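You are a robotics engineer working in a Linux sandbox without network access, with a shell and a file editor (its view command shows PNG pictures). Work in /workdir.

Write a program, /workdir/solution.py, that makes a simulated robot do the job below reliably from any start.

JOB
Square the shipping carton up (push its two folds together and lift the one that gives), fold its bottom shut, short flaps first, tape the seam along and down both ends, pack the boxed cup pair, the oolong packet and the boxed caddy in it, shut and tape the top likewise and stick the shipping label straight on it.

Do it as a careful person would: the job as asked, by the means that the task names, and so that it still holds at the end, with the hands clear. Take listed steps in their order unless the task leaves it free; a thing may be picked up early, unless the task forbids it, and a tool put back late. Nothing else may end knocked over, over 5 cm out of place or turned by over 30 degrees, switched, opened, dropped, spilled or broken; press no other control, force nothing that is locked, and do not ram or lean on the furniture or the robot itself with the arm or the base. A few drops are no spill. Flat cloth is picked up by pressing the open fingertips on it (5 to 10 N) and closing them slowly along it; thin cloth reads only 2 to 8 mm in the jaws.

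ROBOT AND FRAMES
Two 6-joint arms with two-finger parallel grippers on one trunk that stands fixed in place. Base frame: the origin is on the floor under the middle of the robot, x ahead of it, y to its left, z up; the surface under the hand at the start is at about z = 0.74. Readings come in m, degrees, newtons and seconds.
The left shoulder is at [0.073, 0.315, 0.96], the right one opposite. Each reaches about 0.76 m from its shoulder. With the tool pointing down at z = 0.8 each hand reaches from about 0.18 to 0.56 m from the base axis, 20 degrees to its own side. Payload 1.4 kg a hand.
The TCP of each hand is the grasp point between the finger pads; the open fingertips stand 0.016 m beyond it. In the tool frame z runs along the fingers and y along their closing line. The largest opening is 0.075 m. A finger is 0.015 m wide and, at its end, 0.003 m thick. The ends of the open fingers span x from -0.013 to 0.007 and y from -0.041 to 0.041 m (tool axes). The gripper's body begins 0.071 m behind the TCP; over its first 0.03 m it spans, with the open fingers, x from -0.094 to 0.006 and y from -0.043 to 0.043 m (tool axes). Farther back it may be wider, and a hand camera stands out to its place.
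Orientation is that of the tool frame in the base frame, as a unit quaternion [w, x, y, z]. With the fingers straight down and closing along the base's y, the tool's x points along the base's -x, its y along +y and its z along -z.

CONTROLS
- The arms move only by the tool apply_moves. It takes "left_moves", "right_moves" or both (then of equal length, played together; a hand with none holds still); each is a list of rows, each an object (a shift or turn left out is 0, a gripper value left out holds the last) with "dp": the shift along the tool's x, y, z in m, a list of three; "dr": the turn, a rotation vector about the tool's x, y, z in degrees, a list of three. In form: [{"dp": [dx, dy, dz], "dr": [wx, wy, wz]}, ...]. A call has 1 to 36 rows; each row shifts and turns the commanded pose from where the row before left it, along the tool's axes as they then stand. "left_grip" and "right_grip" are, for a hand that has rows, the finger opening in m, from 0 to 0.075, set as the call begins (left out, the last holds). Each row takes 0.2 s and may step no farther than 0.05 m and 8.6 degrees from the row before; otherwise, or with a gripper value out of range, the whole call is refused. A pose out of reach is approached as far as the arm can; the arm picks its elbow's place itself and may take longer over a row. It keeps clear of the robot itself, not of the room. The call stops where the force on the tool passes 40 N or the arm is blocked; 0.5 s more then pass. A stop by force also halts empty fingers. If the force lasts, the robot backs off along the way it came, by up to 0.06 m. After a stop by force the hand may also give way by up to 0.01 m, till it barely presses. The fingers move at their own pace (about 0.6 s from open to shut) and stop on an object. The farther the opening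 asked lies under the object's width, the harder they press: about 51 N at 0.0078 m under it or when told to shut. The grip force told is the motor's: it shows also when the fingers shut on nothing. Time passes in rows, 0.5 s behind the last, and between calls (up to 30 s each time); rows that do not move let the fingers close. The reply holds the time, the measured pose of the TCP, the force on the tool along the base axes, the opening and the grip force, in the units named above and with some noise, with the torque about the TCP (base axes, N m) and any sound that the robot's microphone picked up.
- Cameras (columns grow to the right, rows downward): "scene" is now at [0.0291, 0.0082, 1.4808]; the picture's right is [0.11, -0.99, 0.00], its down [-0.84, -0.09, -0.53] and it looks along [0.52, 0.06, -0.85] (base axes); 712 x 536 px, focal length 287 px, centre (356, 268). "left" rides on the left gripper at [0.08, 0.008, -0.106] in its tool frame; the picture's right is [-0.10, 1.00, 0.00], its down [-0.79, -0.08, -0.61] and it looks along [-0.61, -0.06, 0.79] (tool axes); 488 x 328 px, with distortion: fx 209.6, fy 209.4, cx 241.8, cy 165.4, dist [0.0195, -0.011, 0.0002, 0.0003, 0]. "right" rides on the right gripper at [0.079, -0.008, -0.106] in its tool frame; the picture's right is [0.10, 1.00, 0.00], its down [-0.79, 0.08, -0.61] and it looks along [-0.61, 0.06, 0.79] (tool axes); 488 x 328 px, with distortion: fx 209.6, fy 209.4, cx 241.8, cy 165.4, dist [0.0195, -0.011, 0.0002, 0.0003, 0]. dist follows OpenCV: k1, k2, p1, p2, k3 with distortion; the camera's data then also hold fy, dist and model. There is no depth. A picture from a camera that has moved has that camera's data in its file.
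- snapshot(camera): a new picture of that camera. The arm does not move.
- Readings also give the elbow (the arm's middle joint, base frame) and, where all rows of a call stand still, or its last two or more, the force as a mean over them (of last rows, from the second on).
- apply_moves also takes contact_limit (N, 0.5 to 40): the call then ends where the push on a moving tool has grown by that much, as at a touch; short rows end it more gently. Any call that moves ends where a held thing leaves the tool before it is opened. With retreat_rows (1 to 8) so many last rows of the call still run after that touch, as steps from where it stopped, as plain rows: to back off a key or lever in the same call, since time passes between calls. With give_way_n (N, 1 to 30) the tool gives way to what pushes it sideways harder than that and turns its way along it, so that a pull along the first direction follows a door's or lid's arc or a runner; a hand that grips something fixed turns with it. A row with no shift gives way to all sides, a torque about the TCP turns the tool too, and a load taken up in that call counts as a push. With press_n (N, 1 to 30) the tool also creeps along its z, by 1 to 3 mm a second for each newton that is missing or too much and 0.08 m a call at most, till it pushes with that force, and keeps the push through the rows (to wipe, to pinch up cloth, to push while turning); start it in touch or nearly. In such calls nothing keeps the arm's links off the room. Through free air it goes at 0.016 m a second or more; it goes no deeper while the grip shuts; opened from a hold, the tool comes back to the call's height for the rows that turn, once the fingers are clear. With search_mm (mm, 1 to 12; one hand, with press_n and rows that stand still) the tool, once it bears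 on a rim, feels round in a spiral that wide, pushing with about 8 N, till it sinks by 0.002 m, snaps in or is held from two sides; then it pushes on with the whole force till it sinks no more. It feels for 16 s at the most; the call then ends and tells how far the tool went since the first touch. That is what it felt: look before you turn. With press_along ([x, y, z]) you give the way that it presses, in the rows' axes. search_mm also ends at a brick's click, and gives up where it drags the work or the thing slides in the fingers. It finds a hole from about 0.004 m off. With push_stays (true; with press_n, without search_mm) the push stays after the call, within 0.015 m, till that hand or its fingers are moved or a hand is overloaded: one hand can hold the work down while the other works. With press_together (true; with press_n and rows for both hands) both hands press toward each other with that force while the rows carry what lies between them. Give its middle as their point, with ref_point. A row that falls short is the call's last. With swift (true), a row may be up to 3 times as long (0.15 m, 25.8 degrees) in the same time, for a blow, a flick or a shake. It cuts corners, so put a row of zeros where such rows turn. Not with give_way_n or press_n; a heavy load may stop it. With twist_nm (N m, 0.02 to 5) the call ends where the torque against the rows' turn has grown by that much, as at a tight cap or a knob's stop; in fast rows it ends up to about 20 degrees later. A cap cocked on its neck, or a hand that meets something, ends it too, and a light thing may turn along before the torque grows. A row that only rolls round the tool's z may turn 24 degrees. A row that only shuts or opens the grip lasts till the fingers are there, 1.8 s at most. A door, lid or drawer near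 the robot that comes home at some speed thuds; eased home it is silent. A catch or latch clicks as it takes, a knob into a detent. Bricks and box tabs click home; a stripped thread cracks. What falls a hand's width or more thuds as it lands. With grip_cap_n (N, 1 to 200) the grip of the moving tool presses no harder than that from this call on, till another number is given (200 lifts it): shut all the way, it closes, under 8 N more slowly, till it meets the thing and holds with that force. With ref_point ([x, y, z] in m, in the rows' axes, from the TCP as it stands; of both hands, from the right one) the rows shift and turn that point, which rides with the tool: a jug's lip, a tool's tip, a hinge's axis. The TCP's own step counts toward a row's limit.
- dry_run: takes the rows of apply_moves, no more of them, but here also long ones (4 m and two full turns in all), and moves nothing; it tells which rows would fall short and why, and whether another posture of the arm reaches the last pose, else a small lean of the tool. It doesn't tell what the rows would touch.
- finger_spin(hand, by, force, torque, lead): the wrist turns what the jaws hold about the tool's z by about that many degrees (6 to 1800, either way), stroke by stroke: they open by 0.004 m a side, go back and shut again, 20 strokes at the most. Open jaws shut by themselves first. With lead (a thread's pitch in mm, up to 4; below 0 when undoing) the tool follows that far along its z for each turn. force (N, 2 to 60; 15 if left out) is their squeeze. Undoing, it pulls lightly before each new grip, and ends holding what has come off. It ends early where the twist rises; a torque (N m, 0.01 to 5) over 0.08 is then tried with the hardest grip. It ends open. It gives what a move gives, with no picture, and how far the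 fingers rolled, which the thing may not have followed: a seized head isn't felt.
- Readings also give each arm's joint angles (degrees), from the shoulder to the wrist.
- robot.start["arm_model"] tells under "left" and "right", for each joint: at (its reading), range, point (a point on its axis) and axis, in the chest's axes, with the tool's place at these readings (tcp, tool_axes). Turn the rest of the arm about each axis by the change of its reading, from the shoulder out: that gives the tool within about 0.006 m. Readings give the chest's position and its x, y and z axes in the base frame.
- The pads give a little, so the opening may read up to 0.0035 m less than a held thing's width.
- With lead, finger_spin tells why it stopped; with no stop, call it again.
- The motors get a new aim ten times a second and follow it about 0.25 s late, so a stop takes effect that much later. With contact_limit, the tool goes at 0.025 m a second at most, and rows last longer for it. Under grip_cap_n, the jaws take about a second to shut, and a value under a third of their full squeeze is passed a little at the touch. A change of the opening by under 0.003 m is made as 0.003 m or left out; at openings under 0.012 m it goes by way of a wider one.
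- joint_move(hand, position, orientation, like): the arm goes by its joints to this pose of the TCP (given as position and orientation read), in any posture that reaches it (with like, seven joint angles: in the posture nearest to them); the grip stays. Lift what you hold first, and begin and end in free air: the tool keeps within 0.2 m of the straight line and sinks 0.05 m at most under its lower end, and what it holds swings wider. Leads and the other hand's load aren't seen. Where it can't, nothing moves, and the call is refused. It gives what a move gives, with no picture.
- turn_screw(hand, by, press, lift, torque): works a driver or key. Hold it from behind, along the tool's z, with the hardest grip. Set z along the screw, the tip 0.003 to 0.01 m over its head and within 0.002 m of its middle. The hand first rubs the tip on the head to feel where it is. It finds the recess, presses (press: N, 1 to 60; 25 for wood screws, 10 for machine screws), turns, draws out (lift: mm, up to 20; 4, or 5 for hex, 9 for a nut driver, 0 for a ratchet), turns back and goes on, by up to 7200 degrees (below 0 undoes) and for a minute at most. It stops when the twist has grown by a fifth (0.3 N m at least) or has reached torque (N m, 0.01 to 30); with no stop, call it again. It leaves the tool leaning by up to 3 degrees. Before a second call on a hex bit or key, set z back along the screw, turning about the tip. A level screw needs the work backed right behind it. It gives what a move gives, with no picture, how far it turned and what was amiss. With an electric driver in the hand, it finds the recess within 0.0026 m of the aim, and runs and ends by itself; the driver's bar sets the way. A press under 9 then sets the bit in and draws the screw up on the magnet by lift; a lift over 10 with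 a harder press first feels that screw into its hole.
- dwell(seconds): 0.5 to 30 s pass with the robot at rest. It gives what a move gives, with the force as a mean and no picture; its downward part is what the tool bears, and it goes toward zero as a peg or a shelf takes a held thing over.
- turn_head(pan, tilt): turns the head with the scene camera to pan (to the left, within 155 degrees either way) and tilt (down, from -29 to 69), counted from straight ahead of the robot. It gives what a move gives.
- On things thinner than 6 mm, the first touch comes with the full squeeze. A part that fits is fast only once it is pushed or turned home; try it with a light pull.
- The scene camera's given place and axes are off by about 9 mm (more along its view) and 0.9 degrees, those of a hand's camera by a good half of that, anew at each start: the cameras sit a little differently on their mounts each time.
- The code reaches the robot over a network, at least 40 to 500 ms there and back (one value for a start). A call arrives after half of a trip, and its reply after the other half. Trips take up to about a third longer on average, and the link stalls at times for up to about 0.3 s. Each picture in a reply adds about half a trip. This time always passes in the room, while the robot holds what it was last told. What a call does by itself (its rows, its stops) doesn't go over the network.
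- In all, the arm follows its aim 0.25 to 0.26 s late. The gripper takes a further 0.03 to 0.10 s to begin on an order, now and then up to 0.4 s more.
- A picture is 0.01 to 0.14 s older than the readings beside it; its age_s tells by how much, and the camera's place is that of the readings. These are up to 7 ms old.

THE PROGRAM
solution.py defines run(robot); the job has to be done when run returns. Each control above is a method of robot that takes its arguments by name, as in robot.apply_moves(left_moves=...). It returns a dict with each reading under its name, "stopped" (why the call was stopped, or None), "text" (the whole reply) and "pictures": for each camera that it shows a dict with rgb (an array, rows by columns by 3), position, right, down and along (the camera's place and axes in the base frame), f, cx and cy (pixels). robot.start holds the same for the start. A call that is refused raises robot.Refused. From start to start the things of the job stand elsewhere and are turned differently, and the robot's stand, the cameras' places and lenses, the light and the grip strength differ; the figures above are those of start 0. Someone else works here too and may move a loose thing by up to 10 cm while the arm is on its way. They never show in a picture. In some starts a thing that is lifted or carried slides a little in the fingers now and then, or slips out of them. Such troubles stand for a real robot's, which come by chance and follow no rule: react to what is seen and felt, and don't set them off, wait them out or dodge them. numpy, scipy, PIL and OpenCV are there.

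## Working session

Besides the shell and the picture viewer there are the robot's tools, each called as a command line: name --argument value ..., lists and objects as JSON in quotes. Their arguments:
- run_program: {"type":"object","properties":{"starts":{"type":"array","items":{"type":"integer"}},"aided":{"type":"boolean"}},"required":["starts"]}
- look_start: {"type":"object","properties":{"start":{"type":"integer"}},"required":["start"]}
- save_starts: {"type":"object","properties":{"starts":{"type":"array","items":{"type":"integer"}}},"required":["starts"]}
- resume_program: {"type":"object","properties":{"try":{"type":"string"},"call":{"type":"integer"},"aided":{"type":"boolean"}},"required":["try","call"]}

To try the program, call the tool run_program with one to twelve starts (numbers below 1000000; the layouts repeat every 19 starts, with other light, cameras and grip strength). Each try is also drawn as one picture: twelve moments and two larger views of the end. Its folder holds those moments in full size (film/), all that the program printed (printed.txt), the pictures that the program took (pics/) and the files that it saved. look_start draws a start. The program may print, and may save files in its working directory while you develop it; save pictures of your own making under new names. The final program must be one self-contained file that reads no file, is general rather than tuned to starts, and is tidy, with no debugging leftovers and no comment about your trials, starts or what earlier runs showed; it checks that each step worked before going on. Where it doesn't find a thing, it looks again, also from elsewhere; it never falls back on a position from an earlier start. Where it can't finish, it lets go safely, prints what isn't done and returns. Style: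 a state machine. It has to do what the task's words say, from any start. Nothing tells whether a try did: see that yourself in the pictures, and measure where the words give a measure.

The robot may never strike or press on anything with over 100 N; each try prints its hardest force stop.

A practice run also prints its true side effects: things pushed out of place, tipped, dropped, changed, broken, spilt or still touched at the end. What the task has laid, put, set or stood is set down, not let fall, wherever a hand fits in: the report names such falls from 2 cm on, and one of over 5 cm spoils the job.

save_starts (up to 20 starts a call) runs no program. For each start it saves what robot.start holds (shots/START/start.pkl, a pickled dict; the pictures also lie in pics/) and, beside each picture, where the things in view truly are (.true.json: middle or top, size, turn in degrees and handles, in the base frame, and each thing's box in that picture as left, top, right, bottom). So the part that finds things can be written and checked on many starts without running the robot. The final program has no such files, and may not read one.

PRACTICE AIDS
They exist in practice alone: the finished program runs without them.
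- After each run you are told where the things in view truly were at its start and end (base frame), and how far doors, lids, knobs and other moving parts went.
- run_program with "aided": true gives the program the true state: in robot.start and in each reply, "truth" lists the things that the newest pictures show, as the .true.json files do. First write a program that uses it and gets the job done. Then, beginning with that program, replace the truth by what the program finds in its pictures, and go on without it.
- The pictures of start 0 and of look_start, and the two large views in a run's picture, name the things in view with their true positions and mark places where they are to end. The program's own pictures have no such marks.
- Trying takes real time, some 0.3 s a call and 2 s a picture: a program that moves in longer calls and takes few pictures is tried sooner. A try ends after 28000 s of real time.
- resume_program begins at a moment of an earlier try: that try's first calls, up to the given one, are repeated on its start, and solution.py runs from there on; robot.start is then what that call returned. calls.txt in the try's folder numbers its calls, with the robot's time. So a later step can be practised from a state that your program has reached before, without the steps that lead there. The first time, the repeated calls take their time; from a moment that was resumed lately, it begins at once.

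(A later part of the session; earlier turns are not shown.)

```bash
cd /workdir; cat src/p9*
```

```text
# ---------------------------------------------------------------- the job

SQUARE_ON = (0, 8, -8, 16)                     # headings of the carton for squaring and folding, best first

# The roller's way for taping: place along the seam, height, lean of the gun, push along the seam and downward, step.
TAIL = -.044
TAPE_ON = ((-.1145, TAIL, 0, 0, 0, .006), (-.1145, TAIL, 0, 5, 0, .006), (-.1145, -.018, 0, 4.5, 0, .006),
           (-.1145, .003, 0, 2.5, 0, .005), (-.11, .016, 0, 1, 0, .005), (-.09, .022, 0, 0, 0, .005),
           (-.088, .0175, 0, 0, 7, .006), (-.05, .0175, 2, 0, 8, .008), (-.015, .0175, 5, 0, 8, .008))
TAPE_OFF = ((.02, .0175, 18, 0, 7, .008), (.05, .0175, 30, 0, 7, .008), (.08, .0175, 42, 0, 7, .008),
            (.092, .0175, 45, 0, 6, .004), (.105, .0175, 48, 0, 3, .004), (.118, .014, 50, 0, 1, .005))
TAPE_ROUND = ((.124, -.002, 52, 0, 0, .005), (.1145, -.006, 54, -4, 0, .006), (.1145, -.018, 54, -4.5, 0, .005))
TAPE_DOWN = ((.1145, TAIL, 54, -4.5, 0, .006),)


class Job(Worker):
    """The state machine.  Each state is a method that returns the next state, or raises Setback to be tried again."""

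    TRIES = 4
    STEPS = {'survey': 'finding the things', 'square': 'squaring the carton', 'fold_bottom': 'folding the bottom',
             'tape_bottom': 'taping the bottom', 'pack': 'packing', 'fold_top': 'folding the top',
             'tape_top': 'taping the top', 'label': 'labelling', 'tidy': 'putting the tape gun back'}

    def __init__(self, robot):
        super().__init__(robot)
        self.state, self.setbacks = 'survey', collections.Counter()
        self.gun_home, self.jammed = None, False
        self.packed = {}

    def run(self):
        while self.state != 'done':
            self.troubles = self.setbacks[self.state]
            try:
                self.put_back()
                self.state = getattr(self, self.state)()
                self.plan.movable = set(GOODS)
            except Exception as trouble:
                print(f'{self.STEPS[self.state]}: {trouble}')
                self.setbacks[self.state] += getattr(trouble, 'weight', 1)
                self.back_off(trouble)
                if self.setbacks[self.state] >= self.TRIES:
                    return self.give_up()
        print('the carton is packed, taped and labelled')

    def attempt(self, step, *arguments, **options):
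        with contextlib.suppress(Setback, self.arms.robot.Refused):
            step(*arguments, **options)

    def back_off(self, trouble):
        """Stop pushing and draw the hands back a little."""
        for h, arm in self.arms.arm.items():
            if h in self.held and arm.load is None:
                self.lose(h)
            place, R = arm.aim
            self.attempt(self.arms.move, h, push=np.zeros(3), rows=2)
            self.attempt(self.arms.move, h, (place - .02 * R[:, 2] + .04 * UPWARD, R))
        if not isinstance(trouble, Mishap):
            self.lost.add('carton')

    def put_back(self):
        """Set down what the hands still hold, where it was taken."""
        for h, (thing, _) in list(self.held.items()):
            self.attempt(self.park, OTHER[h])
            self.put(h, thing.pose)

    def give_up(self):
        self.attempt(self.put_back)
        for h, (thing, _) in list(self.held.items()):
            now = self.in_hand(h)
            pose, _ = self.setting(h, frame(*now.pose[0][:2], now.yaw, thing.pose[0][2]))
            self.attempt(self.arms.move, h, pose, contact_limit=12)
            self.let_go(h, now.pose)
            self.attempt(self.arms.move, h, grip=.075, rows=3)
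        if self.bench:
            if self.state != 'tidy':
                self.attempt(self.tidy)
            self.attempt(self.park)
        print('not done:', ', '.join(list(self.STEPS.values())[list(self.STEPS).index(self.state):]))

    def survey(self):
        self.bench = Bench(self.eyes, *self.eyes.calibrate())
        self.plan = Planner(self.eyes, self.bench)
        self.gun_home = self.bench.things['tape gun'].pose
        return 'square'

    # ---- squaring

    def lower_wall(self, site):
        return on(site, frame(0, Carton.V * cos(self.carton.shape[0]), 0, TABLE))

    def squaring(self, site):
        wall = self.lower_wall(site)
        yield {'left': stop_pose(wall, .02, .008), 'right': nudging(wall, 2, .012)}
        yield {'left': stop_pose(wall), 'right': fork(wall, 90)}
        yield {'left': stop_pose(wall, .012, .029)}
        yield {'right': fork(wall, 140)}
        yield from (self.spindle(wall, MIDDLE[0] - TABLE, SPIN[0], out) for out in (0, .025))
        yield placed(wall, vec(*[(x, .11 + z, z + .01, .01) for x in np.linspace(-.12, .12, 7) for z in (0, .045, .09)]))

    def gauge(self):
        """Measure the angle between the walls, which only shows from the sides."""
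        if not self.see('carton', self.watch(self.carton.pose[0]), 2):
            self.find('carton')

    def square(self):
        self.look_round()
        if not self.carton.flat:
            self.gauge()
        if self.carton.shape[0] < 86:
            self.prepare(self.squaring, SQUARE_ON)
            if self.carton.flat:
                self.raise_walls(self.pop_open(), 60)
            else:
                self.raise_walls(self.take_fold(), self.carton.shape[0])
            self.gauge()
        if not 86 - 2 * self.troubles <= self.carton.shape[0] < 102:
            raise Setback('the carton is not square')
        return 'fold_bottom'

    def squeeze(self, wall, angle, right, force, **how):
        """Bring the right hand to a pose, while both hands push the folds toward each other."""
        push = force * wall[1] @ unit((0, Carton.U + Carton.V * cos(angle), -Carton.V * sin(angle)))
        self.arms.go({'left': stop_pose(wall), 'right': right}, rows=3,
                     push={'left': (*-push[:2] * max(0, 1 - 3 / force), -8), 'right': push}, **how)

    def meet_folds(self, higher):
        """Set the left fingertips on the table at the flat carton, and push it against them with the right ones.

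        The carton only gives if it is pushed at the height of its creases, and it rocks if the right fold is pushed down.
        Gives the frame of the lower long wall as each hand has felt it.
        """
        arms = self.arms

        def beside(lift):
            wall = self.lower_wall(self.site)
            return {'left': stop_pose(wall, lift, .004), 'right': nudging(wall, 2, .012, lift + higher)}

        def felt(hand, pose):
            return shifted(wall, wall[1] @ ((arms[hand].pose[0] - pose[0]) @ wall[1] * (0, 1, 1)))

        self.approach('carton', lambda: beside(.025), dict.fromkeys(HANDS, 0))
        wall = self.lower_wall(self.site)
        arms.go(beside(0), step=.006)
        arms.move('left', rows=3, push=-7 * UPWARD)
        gap = (arms['left'].pose[0] - stop_pose(wall)[0]) @ wall[1][:, 1]
        goal, off = nudging(wall, 2, -gap - .001, higher), 0
        for _ in range(5):
            arms.move('right', raised(nudging(wall, 2, .013, higher), -off), push=np.zeros(3), rows=2)
            arms.move('right', raised(goal, -off), step=.0025)
            arms.stay(rows=4, push={'left': wall[1] @ (0, -3, -7), 'right': wall[1] @ (0, 6, .5)})
            error = arms['right'].pose[0][2] - goal[0][2]
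            off += error
            if abs(error) < .002:
                break
        return {'left': felt('left', stop_pose(wall)), 'right': felt('right', nudging(wall, 2))}

    def pop_open(self):
        """Squeeze the flat carton's folds and lift the right one.  Gives the frame of the wall that stays on the table."""
        felt = self.meet_folds((.0035, .005, .002)[round(self.troubles / Mishap.weight) % 3])
        if np.linalg.norm(felt['left'][0] - felt['right'][0]) > .016:
            raise Mishap('the fingertips have missed the folds')

        def lift(*stages):
            for angle, force in stages:
                self.squeeze(felt['left'], angle, nudging(felt['right'], angle), force)

        lift((8, 10))
        flat = self.span()
        lift((8, 14), (9, 17), (14, 14), (22, 12), (32, 10))
        if not .006 < flat - self.span() < .026:
            lift((20, 6), (8, 4), (2, 2))
            raise Mishap('the carton has not opened')
        lift((45, 6), (60, 4))
        return felt['left']

    def take_fold(self):
        """Take a half open carton by its folds.  Gives the frame of the wall that lies on the table."""
        def beside(back):
            wall, angle = self.lower_wall(self.site), self.carton.shape[0]
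            return {'left': stop_pose(wall, back / 2, .004), 'right': fork(wall, angle, back)}

        self.approach('carton', lambda: beside(.04), {'left': 0, 'right': .035})
        self.arms.go(beside(0), step=.007)
        return self.lower_wall(self.site)

    def raise_walls(self, wall, start):
        """With the upper fold between the right fingers, bend the walls beyond square and ease them back."""
        arms = self.arms
        for angle, force in ((45, 6), (60, 4), (75, 3), (90, 3), (110, 2)):
            if angle > start:
                self.squeeze(wall, angle, fork(wall, angle), force, grip={'right': .035})
        arms.go({'left': stop_pose(wall, .012, .029), 'right': fork(wall, 118)}, push={'left': np.zeros(3), 'right': -5 * UPWARD})
        arms.move('left', on(wall, tips((0, .215, .137), Ry(-18) @ Rx(-25) @ DOWN)), step=.025)
        arms.move('right', *[fork(wall, a) for a in np.linspace(118, 136, 5)], push=-3 * UPWARD)
        arms.wait(1.5 if start < 75 else .5)
        arms.move('right', *[fork(wall, a) for a in np.linspace(130, 88, 6)], push=np.zeros(3))
        arms.move('right', fork(wall, 88, .05))
        self.expect(carton_pose(frame(*wall[0][:2], heading(wall[1][:, 0])), 0), [88] + [0] * 8)

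    # ---- folding

    def folding(self, site):
        turns = 3 if self.carton.taped else 1
        deck, (first, second) = self.deck(site, turns), HANDS if turns == 1 else HANDS[::-1]
        for poses in ({first: blade(first, -.022, .14, .058, 10, .075, 0), second: blade(second, -.018, .14, .058, 15, 0, 0)},
                      {first: blade(first, -.022, .1, 0, 15, .075), second: blade(second, .034, .1, 0)},
                      {first: blade(first, -.022, .1, 0, 66, .024)}, {first: near_flap(first, 5)},
                      {first: near_flap(first, 91), second: far_flap(second, -15, .13)}, {second: far_flap(second, 86)}):
            yield {h: on(deck, pose) for h, pose in poses.items()}
        yield placed(deck, FOOTPRINT + (0, 0, Carton.FLAP, .01))
        arm = self.arms[first]
        yield .6 + arm.leeway(arm.strained(arm.ik(on(deck, near_flap(first, 91)))[0], -14 * UPWARD)) / .02

    def fold_bottom(self):
        if self.turns == 0 and self.carton.shape[0] < 78:
            return 'square'
        while self.turns != 1:
            self.roll(self.folding, SQUARE_ON, -1 if self.turns else 1)
        if self.carton.limp and self.carton.shape[0] < 82:
            self.slide(self.site)
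        self.fold_flaps(*HANDS)
        return 'tape_bottom'

    def fold_top(self):
        self.fold_flaps(*HANDS[::-1])
        return 'tape_top'

    def bend_flaps(self, left, right, far, near):
        end = self.turns // 2
        self.bench.things['carton'] = self.carton.folded(end, left, right, *((near, far) if end else (far, near)))

    def find_deck(self, hand):
        if not self.see('carton', self.views(hand)):
            raise Setback('the carton has slid from under the hand')
        return self.deck()

    def fold_flaps(self, first, second):
        """Fold both short flaps in, then the near long flap, then the far one."""
        arms = self.arms
        self.prepare(self.folding, SQUARE_ON)
        bends = self.carton.shape[1:].reshape(2, 4)[self.turns // 2]
        if bends.max() < 30 and (self.jammed or bends[2:].max() > 3.5):
            self.spread_flaps()

        def blades(y, z, roll=10, back=0.):
            return {first: on(self.deck(), blade(first, -.022, y, z, roll, .075, back)),
                    second: on(self.deck(), blade(second, -.018, y, z, 15, 0, back))}

        self.approach('carton', lambda: blades(.135, .058), {first: .075, second: 0})
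        deck = self.deck()
        inward = {h: deck[1] @ v for h, v in mirrored(0, -2, -1).items()}
        for way in (((.1, .058), (.08, .055)), ((.07, .051), (.055, .037))):
            arms.go(*[blades(*place) for place in way], step=.01, push=inward)
            if max(np.linalg.norm((arms[h].pose[0] - arms[h].aim[0])[:2]) for h in HANDS) > .022:
                arms.go(blades(.135, .06), push=dict.fromkeys(HANDS, np.zeros(3)))
                self.jammed = True
                raise Setback('the short flaps have jammed')
        arms.go(blades(.052, .012), blades(.1, 0, 15, .04), step=.01, push=dict.fromkeys(HANDS, -8 * UPWARD))

        # The second hand changes to the far side of its flap, to make room for the near long flap.
        for places, push in ((((-.018, .06, .035, 0), (.008, .075, .055, 0), (.034, .07, .052, 0)), 0),
                             (((.034, .055, .03, 0), (.034, .1, 0, .04)), -8)):
            arms.move(second, *[on(deck, blade(second, x, y, z, back=back)) for x, y, z, back in places], push=push * UPWARD)

        # The first hand rolls, so that its upper finger leans the near long flap over its short flap, and leaves.
        for roll, width in ((30, .067), (45, .05), (58, .034), (66, .024)):
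            arms.move(first, on(deck, blade(first, -.022, .1, 0, roll, width)), rows=3, grip=width)
        arms.wait(4)
        arms.go({first: on(deck, blade(first, -.027, .1, .003, 35, .07)), second: arms[second].aim}, rows=3, grip={first: .07},
                push={first: np.zeros(3), second: -12 * UPWARD})
        arms.move(first, *[on(deck, blade(first, -.027, y, z, 30, .07)) for y, z in ((.12, .02), (.165, .045))])
        self.bend_flaps(95, 95, 0, 27)

        arms.travel({first: on(deck, near_flap(first, 0))}, self.bench.room(), {first: 0})
        arms.settle(first)
        deck = self.find_deck(first)
        self.push_flap(first, -1, lambda bend: on(deck, near_flap(first, bend)), 25, 76)
        arms.stay(push={first: -9 * UPWARD, second: np.zeros(3)})
        arms.move(second, *[shifted(arms[second].aim, deck[1] @ (.005, SIDE[second] * y, z)) for y, z in ((.002, .035), (.07, .07))])
        arms.move(first, on(deck, near_flap(first, 91)), step=.01, push=-12 * UPWARD)
        self.bend_flaps(90, 90, 0, 90)

        if arms[first].pose[0][2] < arms[first].aim[0][2] - .02:
            raise Setback('the fingertips have slid off the near flap')
        deck = self.find_deck(second)
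        arms.move(second, *[on(deck, far_flap(second, -15, y)) for y in (.13, .06)], step=.02)
        arms.settle(second)
        self.push_flap(second, 1, lambda bend: on(deck, far_flap(second, bend)), 0, 86)
        arms.wait(8)
        arms.go(*[{first: on(deck, near_flap(first, bend)), second: on(deck, far_flap(second, bend))} for bend in (70, 45, 30)],
< truncated lines 292-327 >
...         raise Setback('the carton has slid from under the hand')
            place = arms[hand].pose[0] - (arms[other].pose[0] - anchor) * (.5, .5, 0)
            bend = bends[np.linalg.norm(((place - arc) @ axes)[:, ::2], axis=1).argmin()]
            if bend >= end:
                return
            force = np.clip(force + np.clip((aim - bend - 3) / 4, -1.5, 2), 4, 15)

    # ---- taping

    def taping(self, site):
        deck, gun, arm = self.deck(site), self.bench.things['tape gun'], self.arms['right']

        def with_gun():
            for left, places in ((holding_down(0), ((.1145, TAIL, 54), (.124, .002, 52), (.105, .0175, 48), (.15, -.04, 35))),
                                 (bridging(0), ((-.15, 0, 3), (-.132, TAIL, 0), (-.015, .0175, 5)))):
                for place in places:
                    F = on(deck, roller(*place))
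                    yield from (Gun(F), {'left': on(deck, left), 'right': on(F, TAPING_GRIP)}, placed(F, GUN_DOTS))
            yield {'left': on(deck, bridging(.075))}
            yield {'right': on(on(deck, roller(.16, .05, 20)), TAPING_GRIP)}

        yield with_gun(), self.plan.work_room('tape gun')
        carton = self.carton_room(site)
        for lift in (0, .055):
            yield carton.gap(np.vstack(arm.ball_groups(arm.ik(raised(on(gun.pose, TAPING_GRIP), lift))[0], .05))) / .02

    def tape_bottom(self):
        if self.turns != 1:
            return 'fold_bottom'
        self.tape_seam()
        return 'pack'

    def tape_top(self):
        self.tape_seam()
        return 'label'

    def tape_seam(self):
        """Tape up the right end, along the seam and down the left end, while the left hand holds the flaps shut."""
        arms, drift = self.arms, np.zeros(3)
        self.prepare(self.taping, (55, 60, 50, 65, 45), with_gun=True)
        self.take('right', 'tape gun', TAPING_GRIP)

        def gun_at(*place):
            return on(on(self.deck(), shifted(roller(*place), -drift)), self.held['right'][1])

        def run(way):
            """Wherever the roller does not press, its aim is moved against its drift.  Gives how much too high it ends."""
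            for y, z, lean, along, down, step in way:
                free = vec(1, not along, not down)
                drift[:] *= free
                if not arms.move('right', gun_at(y, z, lean), step=step, rows=3, push=deck[1] @ (0, along, -down)):
                    raise Setback('the tape gun was stopped')
                off = on(inverse(deck), self.in_hand('right').pose)[0] - (0, y, z)
                drift[:] = np.clip(drift + .6 * free * off, -.012, .012)
            return off[2]

        self.travel({'right': gun_at(-.15, 0, 3)})
        self.approach('carton', lambda: {'left': on(self.deck(), bridging(.075))}, {'left': .07})
        for z, width, force in ((.032, .07, 3), (.018, .05, 9), (.006, .035, 15)):
            arms.move('left', on(self.deck(), bridging(z)), step=.007, grip=width, push=-force * UPWARD)
        self.bend_flaps(90, 90, 90, 90)
        self.see('carton', self.views('right'))
        self.check_hold('right', 'left')
        if apart(self.held['right'][1], self.taken['right'], .012, 6) > 1 + self.troubles / 2:
            raise Mishap('the tape gun has slid in the fingers')
        arms['right'].point, deck = inverse(self.held['right'][1])[0], self.deck()
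        arms.move('right', gun_at(-.132, TAIL, 0))
        arms.settle('right')
        run(TAPE_ON)
        arms.move('left', shifted(arms['left'].aim, deck[1] @ (0, .02, .025)), push=np.zeros(3))
        arms.move('left', (arms['left'].aim[0] + deck[1] @ (.05, 0, 0), on(deck, holding_down(0))[1]), on(deck, holding_down(.03)),
                  step=.025, grip=0)
        arms.settle('left')
        arms.move('left', on(deck, holding_down(.006)), step=.008)
        for force in (7, 13):
            arms.move('left', rows=2, push=-force * UPWARD)
        run(TAPE_OFF)
        for _ in range(3):
            if run(TAPE_ROUND) < .012:
                break
        for _ in range(3):
            if run(TAPE_DOWN) < .007:
                break
        for lean in (45, 37, 30, 24):
            arms.heard.clear()
            arms.move('right', gun_at(*TAPE_DOWN[0][:2], lean), turn=3, push=deck[1] @ (0, -3, 0))
            if 'snap' in arms.heard:
                break
        arms.move('right', gun_at(.15, -.04, lean), step=.01, push=np.zeros(3))
        arms.move('left', on(deck, holding_down(.05)), push=np.zeros(3))
        self.park('left')
        arms.move('right', gun_at(.16, .05, 20))
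        self.put('right', self.held['right'][0].pose)
        self.check_tape()

    def check_tape(self):
        """Look for tape along the seam and on both ends, if need be from a second side."""
        views = []
        for elevation, azimuth in ((35, 100), (22, 70)):
            views += self.watch(self.deck()[0], elevation, azimuth)
            if not self.see('carton', views):
                raise Setback('the flaps are not shut')
            deck = self.deck()
            marks = {'the seam': tape_marks(views, raised(deck, LID), np.arange(-.09, .1, .01))}
            for h, s in SIDE.items():
                marks[f'the {h} end'] = tape_marks(views, on(deck, (vec(0, s * END, 0), Rx(-90 * s))), s * np.arange(.004, .03, .003))
            bare = [name for name, rows in marks.items() if rows.sum() < .8 * len(rows)]
            if not bare and min(map(len, marks.values())) > 3:
                break
        if bare:
            raise Setback('tape is missing on ' + ' and '.join(bare))
        self.carton.taped += 1

    # ---- packing

    def slot(self, name, site):
        """The pose of the hand that sets a good down in the carton."""
        y, z, azimuth, tilt, aside = PACKING[name]
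        return on(site, (vec(0, y + aside, TABLE + 2 * Carton.BOARD + z + GOODS[name][1][2] + .005), pointing(azimuth, tilt)))

    def over_slot(self, name, pose):
        """That pose lifted till the good is above the flaps, and tilted if the arm needs it."""
        lifted = raised(pose, 2 * Carton.WALL + Carton.FLAP + .01 - PACKING[name][1])
        return self.arms['left'].nearest(lambda tilt, _: on(lifted, (np.zeros(3), Ry(tilt))), (2, 0), need=4)

    def packing(self, site):
        carton = self.carton.at(carton_pose(site, 3))
        yield from ({'left': raised(self.slot(name, site), .12)} for name in GOODS)
        for name in GOODS:
            yield carton
            yield {'left': raised(self.slot(name, site), .005)}
        yield from ({'left': self.over_slot(name, self.slot(name, site))} for name in GOODS)
        name = list(GOODS)[len(self.packed)]
        yield max(.3, self.plan.packing_grip(name, self.bench.room('carton', *GOODS) + carton.boxes())[1])

    def pack(self):
        yaws = (-10, 0, -20, -30)
        while self.turns < 3:
            self.roll(*((lambda site: self.gripping(site, 2), (0, 10, -10)) if self.turns < 2 else (self.packing, yaws)))
        for name in list(GOODS)[len(self.packed):]:
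            if name in self.lost and self.fallen_in(name) and not self.fetch(name):
                continue
            for enough in (.3, .3, .2, 0):
                self.prepare(self.packing, yaws)
                grip, ease = self.plan.packing_grip(name)
                if ease >= enough and not self.bench.things[name].toppled:
                    break
                self.move_aside(name, self.packing_space())
            else:
                raise Setback(f'there is no room to take the {name}')
            self.pack_good(name, grip)
        return 'fold_top'

    def packing_space(self):
        return self.plan.judge(self.packing(self.site), self.bench.room('carton', *GOODS))[1]

    def contents(self):
        return [good.at(on(self.site, good.pose)) for good in self.packed.values()]

    def count_in(self, name):
        """Note a good as packed, with its place in the carton."""
        good = self.bench.things[name]
        self.packed[name], self.bench.things[name] = good.at(on(inverse(self.site), good.pose)), None

    def pack_good(self, name, grip):
        arms = self.arms
        self.take('left', name, grip)

        def place():
            return on(self.slot(name, self.site), inverse(grip))

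        def tool(lift):
            return raised(on(place(), self.held['left'][1]), lift)

        top = self.over_slot(name, tool(0))
        self.travel({'left': top})
        self.check_hold('left')
        self.see('carton', self.views('left'))
        arms.move('left', tool(.035))
        arms.settle('left')
        pose = tool(.005)
        arms.move('left', pose, step=.005)
        self.let_go('left', place())
        arms.move('left', grip=min(.075, arms['left'].width + .012), rows=3)
        arms.move('left', raised(pose, .1), top)
        view = self.eyes.look('left')
        coloured, visible = overlap(self.bench.things[name], view, [self.carton.near_side(view)])
        if coloured < .45 or visible < .1:
            self.lost.add(name)
            raise Mishap(f'the {name} is not in its place')
        self.count_in(name)

    def fallen_in(self, name):
        """Whether a lost good is seen inside the carton."""
        self.park()
        self.see('carton', self.views())
        self.travel({'left': self.over_slot(name, self.slot(name, self.site))}, {'left': .075})
        view, best = self.eyes.look('left'), None
        for level in [TABLE + 2 * Carton.BOARD] + [below.pose[0][2] + below.half[2] for below in self.contents()]:
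            good = find_good(name, view, [self.carton.near_side(view)], level)
            if good is None or (abs(on(inverse(self.site), good.pose)[0][:2]) > (Carton.V, Carton.U)).any():
                continue
            core = placed(good.pose, good.dots() * (.8, .8, .6, 0))
            if all(Room(other.boxes()).gap(core) > 0 for other in self.contents()) and (not best or good.match > best.match):
                best = self.bench.things[name] = good
        return best is not None

    def fetch(self, name):
        """Lift a fallen good out of the carton, to pack it anew.  False if the hand does not fit in and the good may stay."""
        good = self.bench.things[name]
        grip, ease = self.plan.inner_grip(name, self.contents())
        if ease > -.3:
            place = self.plan.parking(good, grip, self.packing_space())
            self.take('left', name, grip)
            self.lost.discard(name)
            self.put('left', place)
            return True
        if good.pose[0][2] + good.half[2] > self.deck()[0][2] - Carton.BOARD:
            raise Setback(f'the {name} has fallen into the carton and stands out of it')
        print(f'the {name} has fallen into the carton where the hand does not fit in')
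        self.lost.discard(name)
        self.count_in(name)
        return False

    # ---- the label

    def labelling(self, site):
        deck = self.deck(site)
        yield {'right': on(deck, laying(35, z=.03))}
        yield {'right': on(deck, laying(4, -.06, .03)), 'left': on(deck, rubbing(.03, .04))}
        yield {'left': on(deck, rubbing(-.04, 0))}
        yield Room(Gun(self.gun_home).boxes()).gap(placed(site, FOOTPRINT + (0, 0, .78, 0))) / .03

    def label(self):
        self.prepare(self.labelling, (5, -3, 13, 21))
        self.peel_label()
        self.stick_label(self.aim_label())
        label = Thing('label', 'white', on(self.deck(), frame(LABEL_X, 0, 90, LID)), [LABEL])
        views = self.watch(self.deck()[0], 50)
        self.see('carton', views)
        label = fit(label, views, label.on_table(15, 8))
        if label.match < .5 or abs(wrap(label.yaw - self.carton.yaw, 90)) > 5:
            print('not done: the label is not seen to lie straight on the carton')
        return 'tidy'

    def peel_label(self):
        """Pinch the label's free end and draw it off the feeder."""
        arms, label = self.arms, label_on(self.bench.things['label feeder'])

        def pinch(x, z):
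            return on(label.pose, tips((x - .052, 0, z), pinching(0, 25)))

        self.travel({'right': pinch(-.025, 0)}, {'right': .03})
        arms.settle('right')
        arms.move('right', pinch(.014, -.001), step=.005)
        arms.settle('right')
        arms.move('right', grip=0, rows=5, grip_cap_n=15)
        for x, z, step in ((.004, .015, .004), (-.02, .04, .006), (-.08, .07, .01)):
            arms.move('right', pinch(x, z), step=step)
        if overlap(label.at(shifted(label.pose, .02 * label.pose[1][:, 0])), self.eyes.look())[0] > .45:
            raise Setback('the label has stayed on the feeder')

    def aim_label(self):
        """Hold the label over the carton.  Gives the deck frame, shifted and turned against the way it sits in the fingers."""
        arms, label = self.arms, Thing('label', 'white', HANGING, [LABEL])
        arms['right'].load = placed(HANGING, label.dots()) + (0, 0, 0, .015)
        try:
            self.travel({'right': on(self.deck(), laying(35, z=.03))})
        finally:
            arms['right'].load = None
        arms.settle('right')
        views, label = self.views('right'), label.at(on(arms['right'].aim, HANGING))
        self.see('carton', views)
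        if overlap(label, views[0])[0] < .3:
            raise Setback('the label is not in the fingers')
        found = fit(label, views[:1], vec(5, 6, 2, 3, 3, 5), reach=.015)
        off, skew = on(inverse(label.pose), found.pose) if found.match > .6 else BASE
        return on(self.deck(), on(frame(LABEL_X + off[1], 0, -rotvec(skew)[2]), frame(-LABEL_X, 0, 0)))

    def stick_label(self, aimed):
        """Lay the label down from its free end, hold it with the left hand while the right lets go, and press it on."""
        arms, deck = self.arms, self.deck()
        arms.move('right', on(aimed, laying(35, z=.03)))
        arms.settle('right')
        arms.move('right', *[on(aimed, laying(angle)) for angle in (35, 28, 20, 12, 4)], step=.005)
        self.travel({'left': on(deck, rubbing(.03, .035))}, {'left': .03})
        arms.settle('left')
        arms.move('left', on(deck, rubbing(.03, .002)), step=.008)
        arms.move('left', on(deck, rubbing(.03, 0)), rows=3, push=-6 * UPWARD)
        arms.move('right', on(aimed, laying(4, z=.005)), rows=3, grip=.014)
        arms.move('right', on(aimed, laying(4, -.02, .004)), step=.004)
        arms.move('right', on(aimed, laying(4, -.06, .03)))
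        for y in (.01, -.015, -.04):
            arms.move('left', raised(arms['left'].aim, .012), on(deck, rubbing(y, .012)), push=np.zeros(3))
            arms.move('left', on(deck, rubbing(y, 0)), rows=4, hold=2, push=-6 * UPWARD)
        arms.move('left', on(deck, rubbing(0, .06)), push=np.zeros(3))

    def tidy(self):
        self.look_round()
        if apart(self.bench.things['tape gun'].pose, self.gun_home, .015, 8) > 1:
            self.move_gun(self.gun_home)
        self.park()
        return 'done'


def run(robot):
    Job(robot).run()
```

```bash
cd /workdir; cat tmp/cl.py; cat ck.py; cat dev.sh; cat tmp/pic.py; cat lg.sh
```

```text
exec(open('/workdir/ck.py').read())
import json
def survey_view(run):
    d=rundir(run); n=min(int(f[-6:-2]) for f in glob.glob(d+'/ck_*.z'))
    J=Dev.__new__(Dev); J.__dict__,g=loads(open(d+'/ck_%04d.z'%n,'rb').read())
    P=sorted(glob.glob(d+'/pics/*_scene.png'),key=lambda f:int(os.path.basename(f).split('_')[0]))[1]
    pic=json.load(open(P[:-3]+'json')); pic['rgb']=cv2.imread(P)[:,:,::-1].copy()
    class R:
        def snapshot(s,camera): return {'pictures':{'scene':pic}}
    J.eyes.robot=R()
    for h in HANDS: J.arms[h].width=0
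    return J,_look(J.eyes,'scene'),g
def truth(start):
    T={}
    for f in glob.glob('/workdir/shots/%d/pics/*.true.json'%(start%19))+glob.glob('/workdir/shots/%d/*.true.json'%(start%19)):
        t=json.load(open(f))
        for x in [x for x in t['things'] if 'centre' in x]: T[x['name']+str(np.round(x['centre'][:2],2))]=x
    return T
exec(open('/workdir/load.py').read())
__name__='__main__'
exec(compile(open('/workdir/src/x_dev.py').read(),'x_dev','exec'))
def rundir(r): return sorted(glob.glob('/workdir/runs/'+r+'*'))[0]
def ck(r,n):
    J=Dev.__new__(Dev); J.__dict__,g=loads(open(rundir(r)+'/ck_%04d.z'%n,'rb').read()); return J
def fitfile(r,n,tag='carton'):
    d=rundir(r); (thing,views,spread,others,reach),T,g=loads(open(glob.glob(d+'/fit_%04d_%s.z'%(n,tag))[0],'rb').read())
    for v in views:
        v.rgb=picture(d,v.call,v.name); v.hidden=np.unpackbits(v.hidden)[:v.rgb.shape[0]*v.rgb.shape[1]].reshape(v.rgb.shape[:2])>0
    return thing,views,spread,others,reach,T,g
def picture(d,call,name):
    L=[l.split() for l in open(d+'/calls.txt')]; P=sorted(glob.glob(d+'/pics/*.png'),key=lambda f:int(os.path.basename(f).split('_')[0]))
    S=[int(l[0]) for l in L if l[3]=='snapshot']; f=P[len(P)-len(S)+S.index(call)]; assert name in f,(f,name)
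    return cv2.imread(f)[:,:,::-1].copy()
def explain(J,needs):
    room=J.bench.room('carton',*GOODS)
    for nd in needs:
        if isinstance(nd,dict):
            o=''
            for h,p in nd.items():
                q,m=J.arms[h].ik(p); B=np.vstack(J.arms[h].ball_groups(q,.03)); G=[room.gap(b[None]) for b in B]; o+=' %s joint %.0f room %.0f ball %d at %s body %.0f;'%(h,m,min(G)*1000,np.argmin(G),mm(B[np.argmin(G),:3]),BODY.gap(B[5:])*1000)
            print(o)
        elif isinstance(nd,np.ndarray): print(' balls',round(room.gap(nd)*1000))
        elif not isinstance(nd,Thing): print(' num %.2f'%nd)
def topmap(B,sc=2):
    im=np.dstack([np.where(B.inside>0,255,120)]*3).astype(np.uint8); im[B.free==0]=(0,0,160); im=cv2.resize(im,None,fx=sc,fy=sc,interpolation=0)
    for b in B.room().boxes[1:]:
        c=((corners(b)[:,:2]-MAP_CORNER)/CELL+.5)[:,::-1]*sc; cv2.polylines(im,[cv2.convexHull(c.astype(np.int32))],True,(0,150,0),1)
    return im[::-1,::-1][30*sc:-50*sc,50*sc:-60*sc].copy()
#!/bin/bash
# dev.sh "settings" [run call]
cd /workdir; ./build.sh src/x_dev.py; echo "$1" >> solution.py
if [ -n "$2" ]; then d=$(ls -d runs/$2* | head -1); f=$(printf "$d/ck_%04d.z" $3); echo "FIRST=$3; SAVED='$(base64 -w0 $f)'" >> solution.py; echo $d $3; fi
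python3 -m py_compile solution.py
exec(open('/workdir/ck.py').read())
# pic.py run scale call:name[:x0,y0,x1,y1] ...
d=rundir(sys.argv[1]); sc=float(sys.argv[2]); ims=[]
for a in sys.argv[3:]:
    n,name,*c=a.split(':'); im=picture(d,int(n),name)[:,:,::-1]
    if c: x0,y0,x1,y1=map(int,c[0].split(',')); im=im[y0:y1,x0:x1]
    ims.append(cv2.resize(im,None,fx=sc,fy=sc,interpolation=cv2.INTER_CUBIC))
H=max(i.shape[0] for i in ims)
cv2.imwrite('/workdir/tmp/a.png',np.hstack([cv2.copyMakeBorder(i,0,H-i.shape[0],0,0,0) for i in ims]))
#!/bin/bash
# lg.sh run [from call] [to call] [v]
for d in $( [ -d runs/$1 ] && echo runs/$1 || ls -d runs/$1*); do echo "== $d"
awk -v a=${2:-0} -v b=${3:-99999} '($1+0>=a && $1+0<=b)' $d/log.txt | if [ -z "$4" ]; then grep -v '^[0-9]* t[0-9]*      [a-z_]*:[0-9]'; else cat; fi | sed 's/  */ /g; s/^\([0-9]*\) t[0-9]*/\1/' | cut -c1-220
done
```

```bash
cd /workdir; cat src/p8*
```

```text
# ---------------------------------------------------------------- looking and handling

FOOTPRINT = vec(*itertools.product((-.075, .075), (-.1, .1), (0,), (0,)))
GUN_DOTS, UPWARD = Gun(frame(0, 0, 0)).dots(), vec(0, 0, 1)
CREEP = .008                                   # fingertips go so far before flat card follows them


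class Worker:
    """Keeps track of the things of the job, and moves them about."""

    def __init__(self, robot):
        self.arms = Arms(robot)
        self.eyes = Eyes(robot, self.arms)
        self.bench = self.plan = self.gun_rest = None
        self.held = {}                         # by hand: a thing, and the tool's pose in its frame
        self.taken = {}                        # by hand: that pose before anything slid
        self.lost = set()                      # things that have to be searched for
        self.missed = np.zeros(3)              # where a thing was last looked for in vain
        self.troubles = 0                      # the setbacks of the present step, which make it less choosy

    @property
    def least_ease(self):
        return -.2 * (1 + self.troubles)

    @property
    def carton(self):
        return self.bench.things['carton']

    @property
    def turns(self):
        return self.carton.turns

    @property
    def site(self):
        return frame(*self.carton.pose[0][:2], self.carton.yaw)

    def deck(self, site=None, turns=None):
        return raised(site or self.site, MIDDLE[turns or self.turns] + HINGE)

    def expect(self, pose, shape=None):
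        self.bench.things['carton'] = self.carton.at(pose, shape)

    def carton_room(self, site):
        """The carton as an obstacle, were it slid to a site."""
        return Room(self.carton.at(on(site, on(inverse(self.site), self.carton.pose))).boxes())

    def travel(self, goals, grip=None):
        self.arms.travel(goals, self.bench.room(), grip)

    def park(self, *hands):
        self.arms.park(self.bench.room(), hands or HANDS)

    # ---- looking

    def views(self, *hands):
        return [self.eyes.look(name) for name in ('scene', *hands)]

    def watch(self, target, elevation=30, azimuth=120):
        """Views of a place from the head and from both sides."""
        poses = {}
        for h in HANDS:
            poses[h] = self.plan.viewpoint(h, target, self.carton.yaw + azimuth * SIDE[h], elevation, **poses)
        self.travel(poses)
        return self.views(*HANDS)

    def others(self, name):
        return self.bench.others(name) + [self.in_hand(h) for h in self.held if self.held[h][0].name != name]

    def see(self, name, views, doubt=1):
        """Measure a thing where it is expected.  False if the views show that it is not there."""
        thing, fits = self.bench.things[name], []
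        for reach in (.018 * doubt, .007):
            fits.append(fit(thing, views, doubt * thing.on_table(10, 5), self.others(name), reach))
            if fits[0].match > .85:
                break
        found = max(fits, key=lambda each: each.match)
        if found.seen < 20:
            return True
        if len(views) > 1 and found.match < (.8 if name in GOODS else .65) and (other := self.overturned(name, views)):
            self.bench.things[name] = other
            raise Mishap(f'the {name} lies on another side')
        if found.match >= .45:
            self.bench.things[name] = found
        return found.match >= .45

    def overturned(self, name, views):
        """A thing as the views show it if it has fallen over, or None.  An open tube shears toward flat as it falls."""
        thing, others = self.bench.things[name], self.others(name)
        if name in GOODS:
            return best_of([each for each in thing.variants() if each.posture != thing.posture], views, others, .88)
        if name != 'carton' or thing.flat or self.packed:
            return None
        shape = np.r_[78 if thing.limp else 90, thing.shape[1:]]
        found = find_near([thing.at(carton_pose(self.site, turns), shape) for turns in range(3 if thing.limp else 4)
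                           if abs(turns - thing.turns) == 1] + thing.variants(), views, others, .75)
        if found is None or found.turns == thing.turns:
            return None
        if found.limp and found.turns != 1 and found.shape[0] > 90:
            site = frame(*found.pose[0][:2], found.yaw)
            return found.at(carton_pose(site, 2 - found.turns), np.r_[180 - found.shape[0], np.zeros(8)])
        return found

    def find(self, name):
        """Search for a thing, from the head and then from either hand."""
        thing = self.bench.things[name]
        for camera in ('scene', *HANDS):
            if camera in HANDS:
                self.travel({camera: self.plan.viewpoint(camera, thing.pose[0], 150 * SIDE[camera], 55, .35)})
            view = self.eyes.look(camera)
            found = None if name == 'carton' else self.bench.search(name, view)
            if found := found or find_near(thing.variants(), [view], self.others(name)):
                self.bench.things[name] = found
                self.lost.discard(name)
            if camera in HANDS:
                self.park(camera)
            if found:
                return
        raise Setback(f'the {name} is nowhere to be seen')

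    def look_round(self):
        """With the arms drawn back, see where all loose things are."""
        self.park()
        views = self.views()
        for name in ('carton', 'tape gun', *GOODS):
            if self.bench.things[name] and (name in self.lost or not self.see(name, views)):
                self.find(name)

    def approach(self, name, poses_of, grip):
        """Bring hands near a thing, and make sure that it is still there, unless a search has just confirmed that."""
        self.travel(poses_of(), grip)
        thing = self.bench.things[name]
        if not self.see(name, self.views(*grip)) or np.linalg.norm(self.bench.things[name].pose[0] - thing.pose[0]) > .018:
            confirmed = name != 'carton' and np.linalg.norm(self.missed - thing.pose[0]) < .008
            self.bench.things[name], self.missed = thing, thing.pose[0]
            if not confirmed:
                self.lost.add(name)
                raise Mishap(f'the {name} is not where it was')
        self.arms.go(poses_of())
        self.arms.settle(*grip)

    # ---- things in one hand

    def in_hand(self, hand):
        thing, grip = self.held[hand]
        return thing.at(on(self.arms[hand].pose, inverse(grip)))

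    def hold(self, hand, thing, grip):
        self.held[hand], self.arms[hand].load = (thing, grip), placed(inverse(grip), thing.dots())

    def let_go(self, hand, pose):
        thing, _ = self.held.pop(hand)
        self.bench.things[thing.name] = thing.at(pose)
        self.arms[hand].load, self.arms[hand].weight, self.arms[hand].point = None, 0., TIP

    def lose(self, hand):
        """The thing is no longer in the hand; it will be looked for below."""
        now, height = self.in_hand(hand), self.held[hand][0].pose[0][2]
        self.lost.add(now.name)
        self.let_go(hand, frame(*now.pose[0][:2], now.yaw, height))

    def check_hold(self, hand, *cameras):
        """Make sure that a hand still holds its thing, and measure how."""
        (thing, grip), arm = self.held[hand], self.arms[hand]
        if arm.width < (2 * thing.half[1] - .012 if thing.name in GOODS else .008):
            self.lose(hand)
            self.arms.move(hand, grip=arm.width + .02, rows=2)
            raise Mishap(f'the {thing.name} is not in the hand')
        views = self.views(hand, *cameras)
        carried = Thing(thing.name, thing.tint, arm.pose, thing.at(inverse(grip)).solids())
        found = fit_held(carried, views, () if thing.name in GOODS else self.others(thing.name))
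        if found.seen >= 20 and found.match >= .45:
            self.hold(hand, thing, on(grip, on(inverse(found.pose), arm.pose)))

    def take(self, hand, name, grip):
        arms, things, soft = self.arms, self.bench.things, name in GOODS
        self.approach(name, lambda: {hand: raised(on(things[name].pose, grip), .055)}, {hand: .075 if soft else .05})
        thing, pose = things[name], on(things[name].pose, grip)
        if not arms.move(hand, pose, step=.01):
            raise Setback(f'the hand was stopped over the {name}')
        arms.settle(hand)
        arms.move(hand, grip=0, rows=5, grip_cap_n=15 if soft else 200)
        self.taken[hand] = on(inverse(thing.pose), arms[hand].pose)
        self.hold(hand, thing, self.taken[hand])
        things[name], arms[hand].weight = None, 1 if soft else 4.5
        arms.move(hand, raised(pose, .03))
        self.check_hold(hand)

    def setting(self, hand, place):
        """The tool's pose that sets its thing down, and how far the thing hangs lower, which the table will undo."""
        pose = on(place, (self.held[hand][1][0], self.taken[hand][1]))
        return pose, max(0, placed(place, self.held[hand][0].dots())[:, 2].min() - placed(pose, self.arms[hand].load)[:, 2].min())

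    def put(self, hand, place, outcome=None):
        """Set the held thing down at a place, from which it may be meant to sink to some outcome."""
        arms, thing = self.arms, self.held[hand][0]
        pose, droop = self.setting(hand, place)
        self.travel({hand: raised(pose, droop + .03)})
        self.check_hold(hand)
        pose, droop = self.setting(hand, place)
        arms.move(hand, raised(pose, droop + .02))
        arms.settle(hand)
        arms.move(hand, pose, step=.005)
        self.let_go(hand, place)
        arms.move(hand, grip=min(.075, arms[hand].width + (.014 if thing.name in GOODS else .03)), rows=3)
        arms.move(hand, shifted(pose, .06 * place[1][:, 2]))
        if outcome:
            self.bench.things[thing.name] = outcome
        if not self.see(thing.name, self.views(hand)):
            self.lost.add(thing.name)

    def carry(self, hand, name, grip, place, outcome=None):
        """Move a thing to a place, after sliding the carton off if it stands in the arm's way."""
        arm, start = self.arms[hand], self.bench.things[name].pose
        space = np.vstack([balls for F in (start, place) for lift in (0, .06)
                           for balls in arm.ball_groups(arm.ik(raised(on(F, grip), lift))[0], .075 if name in GOODS else .05)])
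        if self.carton_room(self.site).gap(space) < .002:
            site, ease = self.plan.site(self.sliding(lambda F: [self.carton_room(F).gap(space) / .02]), self.site,
                                        [self.carton.yaw], self.bench.room('carton'))
            if ease < 0:
                raise (Cramped if name in GOODS else Setback)(f'the carton stands too near to the {name}')
            self.slide(site)
        self.take(hand, name, grip)
        self.put(hand, place, outcome)

    def move_gun(self, place):
        grip, ease = self.plan.plain_grip('right', 'tape gun', place)
        if ease < -1:
            raise Setback('there is no room to take the tape gun')
        self.carry('right', 'tape gun', grip, place)

    def stage_gun(self, needs, yaws, urgent):
        """Lay the gun where it can be taken for taping and leaves room for some needs, unless that had better wait."""
        things, best = self.bench.things, (-9, None)
        gun = things['tape gun']
        for rest, ease in self.plan.gun_rests():
            things['tape gun'] = gun.at(rest)
            ease = min(ease + .3, self.plan.site(self.sliding(needs), self.site, yaws)[1]) + .15 * (rest is gun.pose)
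            things['tape gun'] = gun
            if ease > best[0] + .05:
                best = ease, rest
            if ease >= .6:
                break
        if not urgent and best[0] < .6 and self.plan.site(self.sliding(needs), self.site, yaws)[1] > best[0] + .2:
            return
        if best[1] is None:
            raise Setback('there is no room to take the tape gun')
        if best[1] is not gun.pose:
            self.move_gun(best[1])
        self.gun_rest = best[1]

    def gun_moved(self):
        gun = self.bench.things['tape gun']
        return self.gun_rest is None or abs(placed(gun.pose, GUN_DOTS) - placed(self.gun_rest, GUN_DOTS)).max() > .03

    def drag(self, name, keep_free):
        """With the shut fingertips on its top, draw a good to where it is easier to grip.  False if it stays where it is."""
        arms, good = self.arms, self.bench.things[name]
        R, shift = self.plan.dragging(name, keep_free)
        if shift is None:
            return False
        self.approach(name, lambda: {'left': on_top(self.bench.things[name], R, .025)}, {'left': 0})
        start, way = on_top(self.bench.things[name], R, -.002), unit(shift)
        arms.move('left', start, step=.007)
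        arms.move('left', rows=3, push=-5 * UPWARD)
        arms.move('left', rows=2, push=4 * way - 5 * UPWARD)
        arms.move('left', shifted(start, shift + .006 * way), step=.006)
        arms.move('left', raised(arms['left'].aim, .04), push=np.zeros(3))
        self.bench.things[name] = good.at(shifted(good.pose, shift))
        self.look_round()
        return np.linalg.norm(self.bench.things[name].pose[0] - good.pose[0]) > .008

    def move_aside(self, name, keep_free):
        """Bring a good to a free place, and lay it flat if it has toppled."""
        for _ in range(3):
            if self.plan.plain_grip('left', name)[1] >= .35 or not self.drag(name, keep_free):
                break
        grip, ease = self.plan.plain_grip('left', name)
        if ease < self.least_ease:
            raise Cramped(f'there is no room to take the {name}')
        good = self.bench.things[name]
        if good.toppled:
            flat, tipped = good.tipping()
            place = self.plan.parking(flat, on(tipped, grip), keep_free)
            self.carry('left', name, grip, on(place, tipped), flat.at(place))
            return
        place = self.plan.parking(good, grip, keep_free)
        if np.linalg.norm(place[0] - good.pose[0]) > .012 or abs(wrap(heading(place[1][:, 0]) - good.yaw, 180)) > 15:
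            self.carry('left', name, grip, place)

    def clear(self, needs):
        """Move the goods out of the space that a plan takes."""
        _, space = self.plan.judge(needs, self.plan.work_room())
        for name in sorted(self.plan.in_the_way(space), key=lambda name: -min(.6, self.plan.plain_grip('left', name)[1])):
            try:
                self.move_aside(name, space)
            except Cramped:
                self.plan.movable.remove(name)
                raise

    # ---- the carton in both hands

    def holds(self, site, out=0., lift=0.):
        """Where the fingertips take the carton to slide it."""
        if self.carton.flat:
            return {h: pressing(self.arms[h], raised(site, TABLE + .004), lift) for h in HANDS}
        if self.carton.limp and self.turns % 2 == 0:
            return {h: clamping(self.arms[h], raised(site, TABLE + .055), out, lift, 35) for h in HANDS}
        standing_open = self.carton.shape[1 if self.turns == 1 else 5] < 45
        return {h: clamping(self.arms[h], self.deck(site), out, lift, 35 if standing_open else 22) for h in HANDS}

    def close_in(self, poses_of):
        """Bring both hands' fingertips to the end walls; on an open tube they are staggered so that their push squares it."""
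        stagger = .007 * self.carton.limp * self.carton.pose[1][:, 0]
        for out in (.008, 0):
            self.arms.go({h: shifted(pose, -SIDE[h] * stagger / 2) for h, pose in poses_of(out).items()}, step=.006)
            if out and self.carton.limp:
                self.arms.settle(*HANDS)

    def sliding(self, needs):
        """Some needs, with those of sliding the carton to where they are met."""
        here, dots = self.site, placed(on(inverse(self.site), self.carton.pose), self.carton.dots())

        def with_slide(site):
            yield self.plan.footing(placed(site, FOOTPRINT))
            yield from needs(site)
            for F in blend(here, site, 2)[::-1]:
                yield placed(F, dots)
                yield self.holds(F)
            yield self.holds(site, .02, .02)
            for turn in (-3, 3):
                yield from needs(on(site, frame(0, 0, turn)))
        return with_slide

    def slide(self, site):
        arms, flat = self.arms, self.carton.flat

        def pushes(F, force):
            return {h: -force * UPWARD if flat else F[1] @ (0, -SIDE[h] * force, 0) for h in HANDS}

        self.approach('carton', lambda: self.holds(self.site, .02, .02), dict.fromkeys(HANDS, 0))
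        here, stance = self.site, on(inverse(self.site), self.carton.pose)
        self.close_in(lambda out: self.holds(here, out))
        arms.stay(push=pushes(here, 5))
        way = blend(here, site, steps(here, site, .06, 15))
        for F in way:
            arms.go(self.holds(F), push=pushes(F, 5), hold=int(F is way[-1]))
        ends, lag = self.holds(site), {}
        for h, start in self.holds(here).items():
            lag[h], moved = np.clip((ends[h][0] - arms[h].pose[0]) * (1, 1, 0), -.015, .015), ends[h][0] - start[0]
            ends[h] = shifted(ends[h], flat * CREEP * moved / max(np.linalg.norm(moved), .02))
        arms.go({h: shifted(ends[h], lag[h]) for h in HANDS}, rows=3)
        arms.go(ends, rows=2, push=pushes(site, 0))
        arms.go({h: raised(ends[h], .02) for h in HANDS} if flat else self.holds(site, .02, .02), self.holds(site, .03, .05))
        self.expect(on(site, stance))

    def prepare(self, needs, yaws, with_gun=False):
        """Bring the carton to a place where some needs are met, with one of some headings, and clear that place."""
        for enough in (.8, .4, .2, .1, -9):
            self.look_round()
            if enough == .8 and (with_gun or self.gun_moved()):
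                self.stage_gun(needs, yaws, with_gun)
            ease = self.plan.judge(needs(self.site), self.plan.work_room())[0]
            if min(abs(self.carton.yaw - yaw) for yaw in yaws) > 9 or self.plan.footing(placed(self.site, FOOTPRINT)) < -1:
                ease = -9
            if ease >= enough:
                break
            site, best = self.plan.site(self.sliding(needs), self.site, yaws)
            if best < max(ease + .2, self.least_ease):
                break
            self.clear(itertools.chain(self.sliding(needs)(site), [self.holds(self.site, .02, .02)]))
            self.slide(site)
        if ease < self.least_ease:
            self.plan.movable = set(GOODS)
            raise Setback('there is no room for this work')
        self.clear(needs(self.site))

    def spindle(self, site, height, spin, out=0.):
        return {h: spinning(h, raised(site, height), spin, out) for h in HANDS}

    def span(self):
        """The distance between the two hands' fingertips."""
        return np.linalg.norm(np.subtract(*[arm.pose[0] + arm.pose[1] @ TIP for arm in self.arms.arm.values()]))

    def gripping(self, site, turns=None, way=1):
        """The needs of taking the carton up to roll it."""
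        return [self.spindle(site, MIDDLE[turns or self.turns], SPIN[way < 0], out) for out in (0, .025)]

    def rolling(self, way):
        """For stages of a quarter turn: the hands' spin, a height that keeps the carton just off the table, and its corners."""
        corners = np.vstack(self.carton.parts())
        for share in np.linspace(0, 1, 7):
            points = np.vstack([corners @ Ry(90 * (self.turns + way * np.clip(share + d, 0, 1)) - 90).T for d in (-.12, 0, .12)])
            yield np.interp(share, (0, 1), SPIN[::way]), TABLE + .014 - points[:, 2].min(), np.pad(points, ((0, 0), (0, 1)))

    def roll(self, then, yaws, way=1):
        """Give the carton a quarter turn about its length, and set it down where it suits the needs that come next."""
        self.prepare(lambda site: self.gripping(site, way=way), (0, 10, -10, 20, -20))
        arms, here, stages = self.arms, self.site, list(self.rolling(way))
        (first, last), low, high = SPIN[::way], MIDDLE[self.turns], MIDDLE[self.turns + way]
        force = 5 if self.carton.limp else 7

        def needs(F):
            yield self.plan.footing(placed(F, FOOTPRINT))
            yield from (self.spindle(F, height, spin) for spin, height, _ in stages[::3])
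            yield from (self.spindle(F, high, last, out) for out in (0, .025))
            yield np.vstack([placed(raised(F, height), points) for _, height, points in stages[::2]])
            yield placed(raised(blend(here, F, 2)[0], stages[0][1]), stages[0][2])

        def pushes(F, force):
            return {h: F[1] @ (0, -SIDE[h] * force, 0) for h in HANDS}

        site, ease = self.plan.site(lambda F: itertools.chain(needs(F), then(F)), here, yaws)
        if ease < .5:
            site, _ = self.plan.site(needs, here, (0, 10, -10))
        self.clear(needs(site))
        self.approach('carton', lambda: self.spindle(self.site, low, first, .022), dict.fromkeys(HANDS, 0))
        self.close_in(lambda out: self.spindle(self.site, low, first, out))
        arms.stay(push=pushes(self.site, force))
        width, poses = self.span(), [self.spindle(site, height, spin) for spin, height, _ in stages]
        for leg in ([self.spindle(self.site, stages[0][1], first), poses[0]], poses[1:3], poses[3:5], poses[5:]):
            arms.go(*leg, push=pushes(site, force))
            if self.span() < width - .014:
                break
        else:
            arms.go(self.spindle(site, high, last), step=.006)
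        arms.stay(push=pushes(site, 0))
        arms.go({h: shifted(arms[h].aim, site[1] @ v) for h, v in mirrored(0, .03, 0).items()})
        self.expect(carton_pose(site, self.turns + way))
        if not self.see('carton', self.watch(self.carton.pose[0]), 1.5):
            self.lost.add('carton')
```

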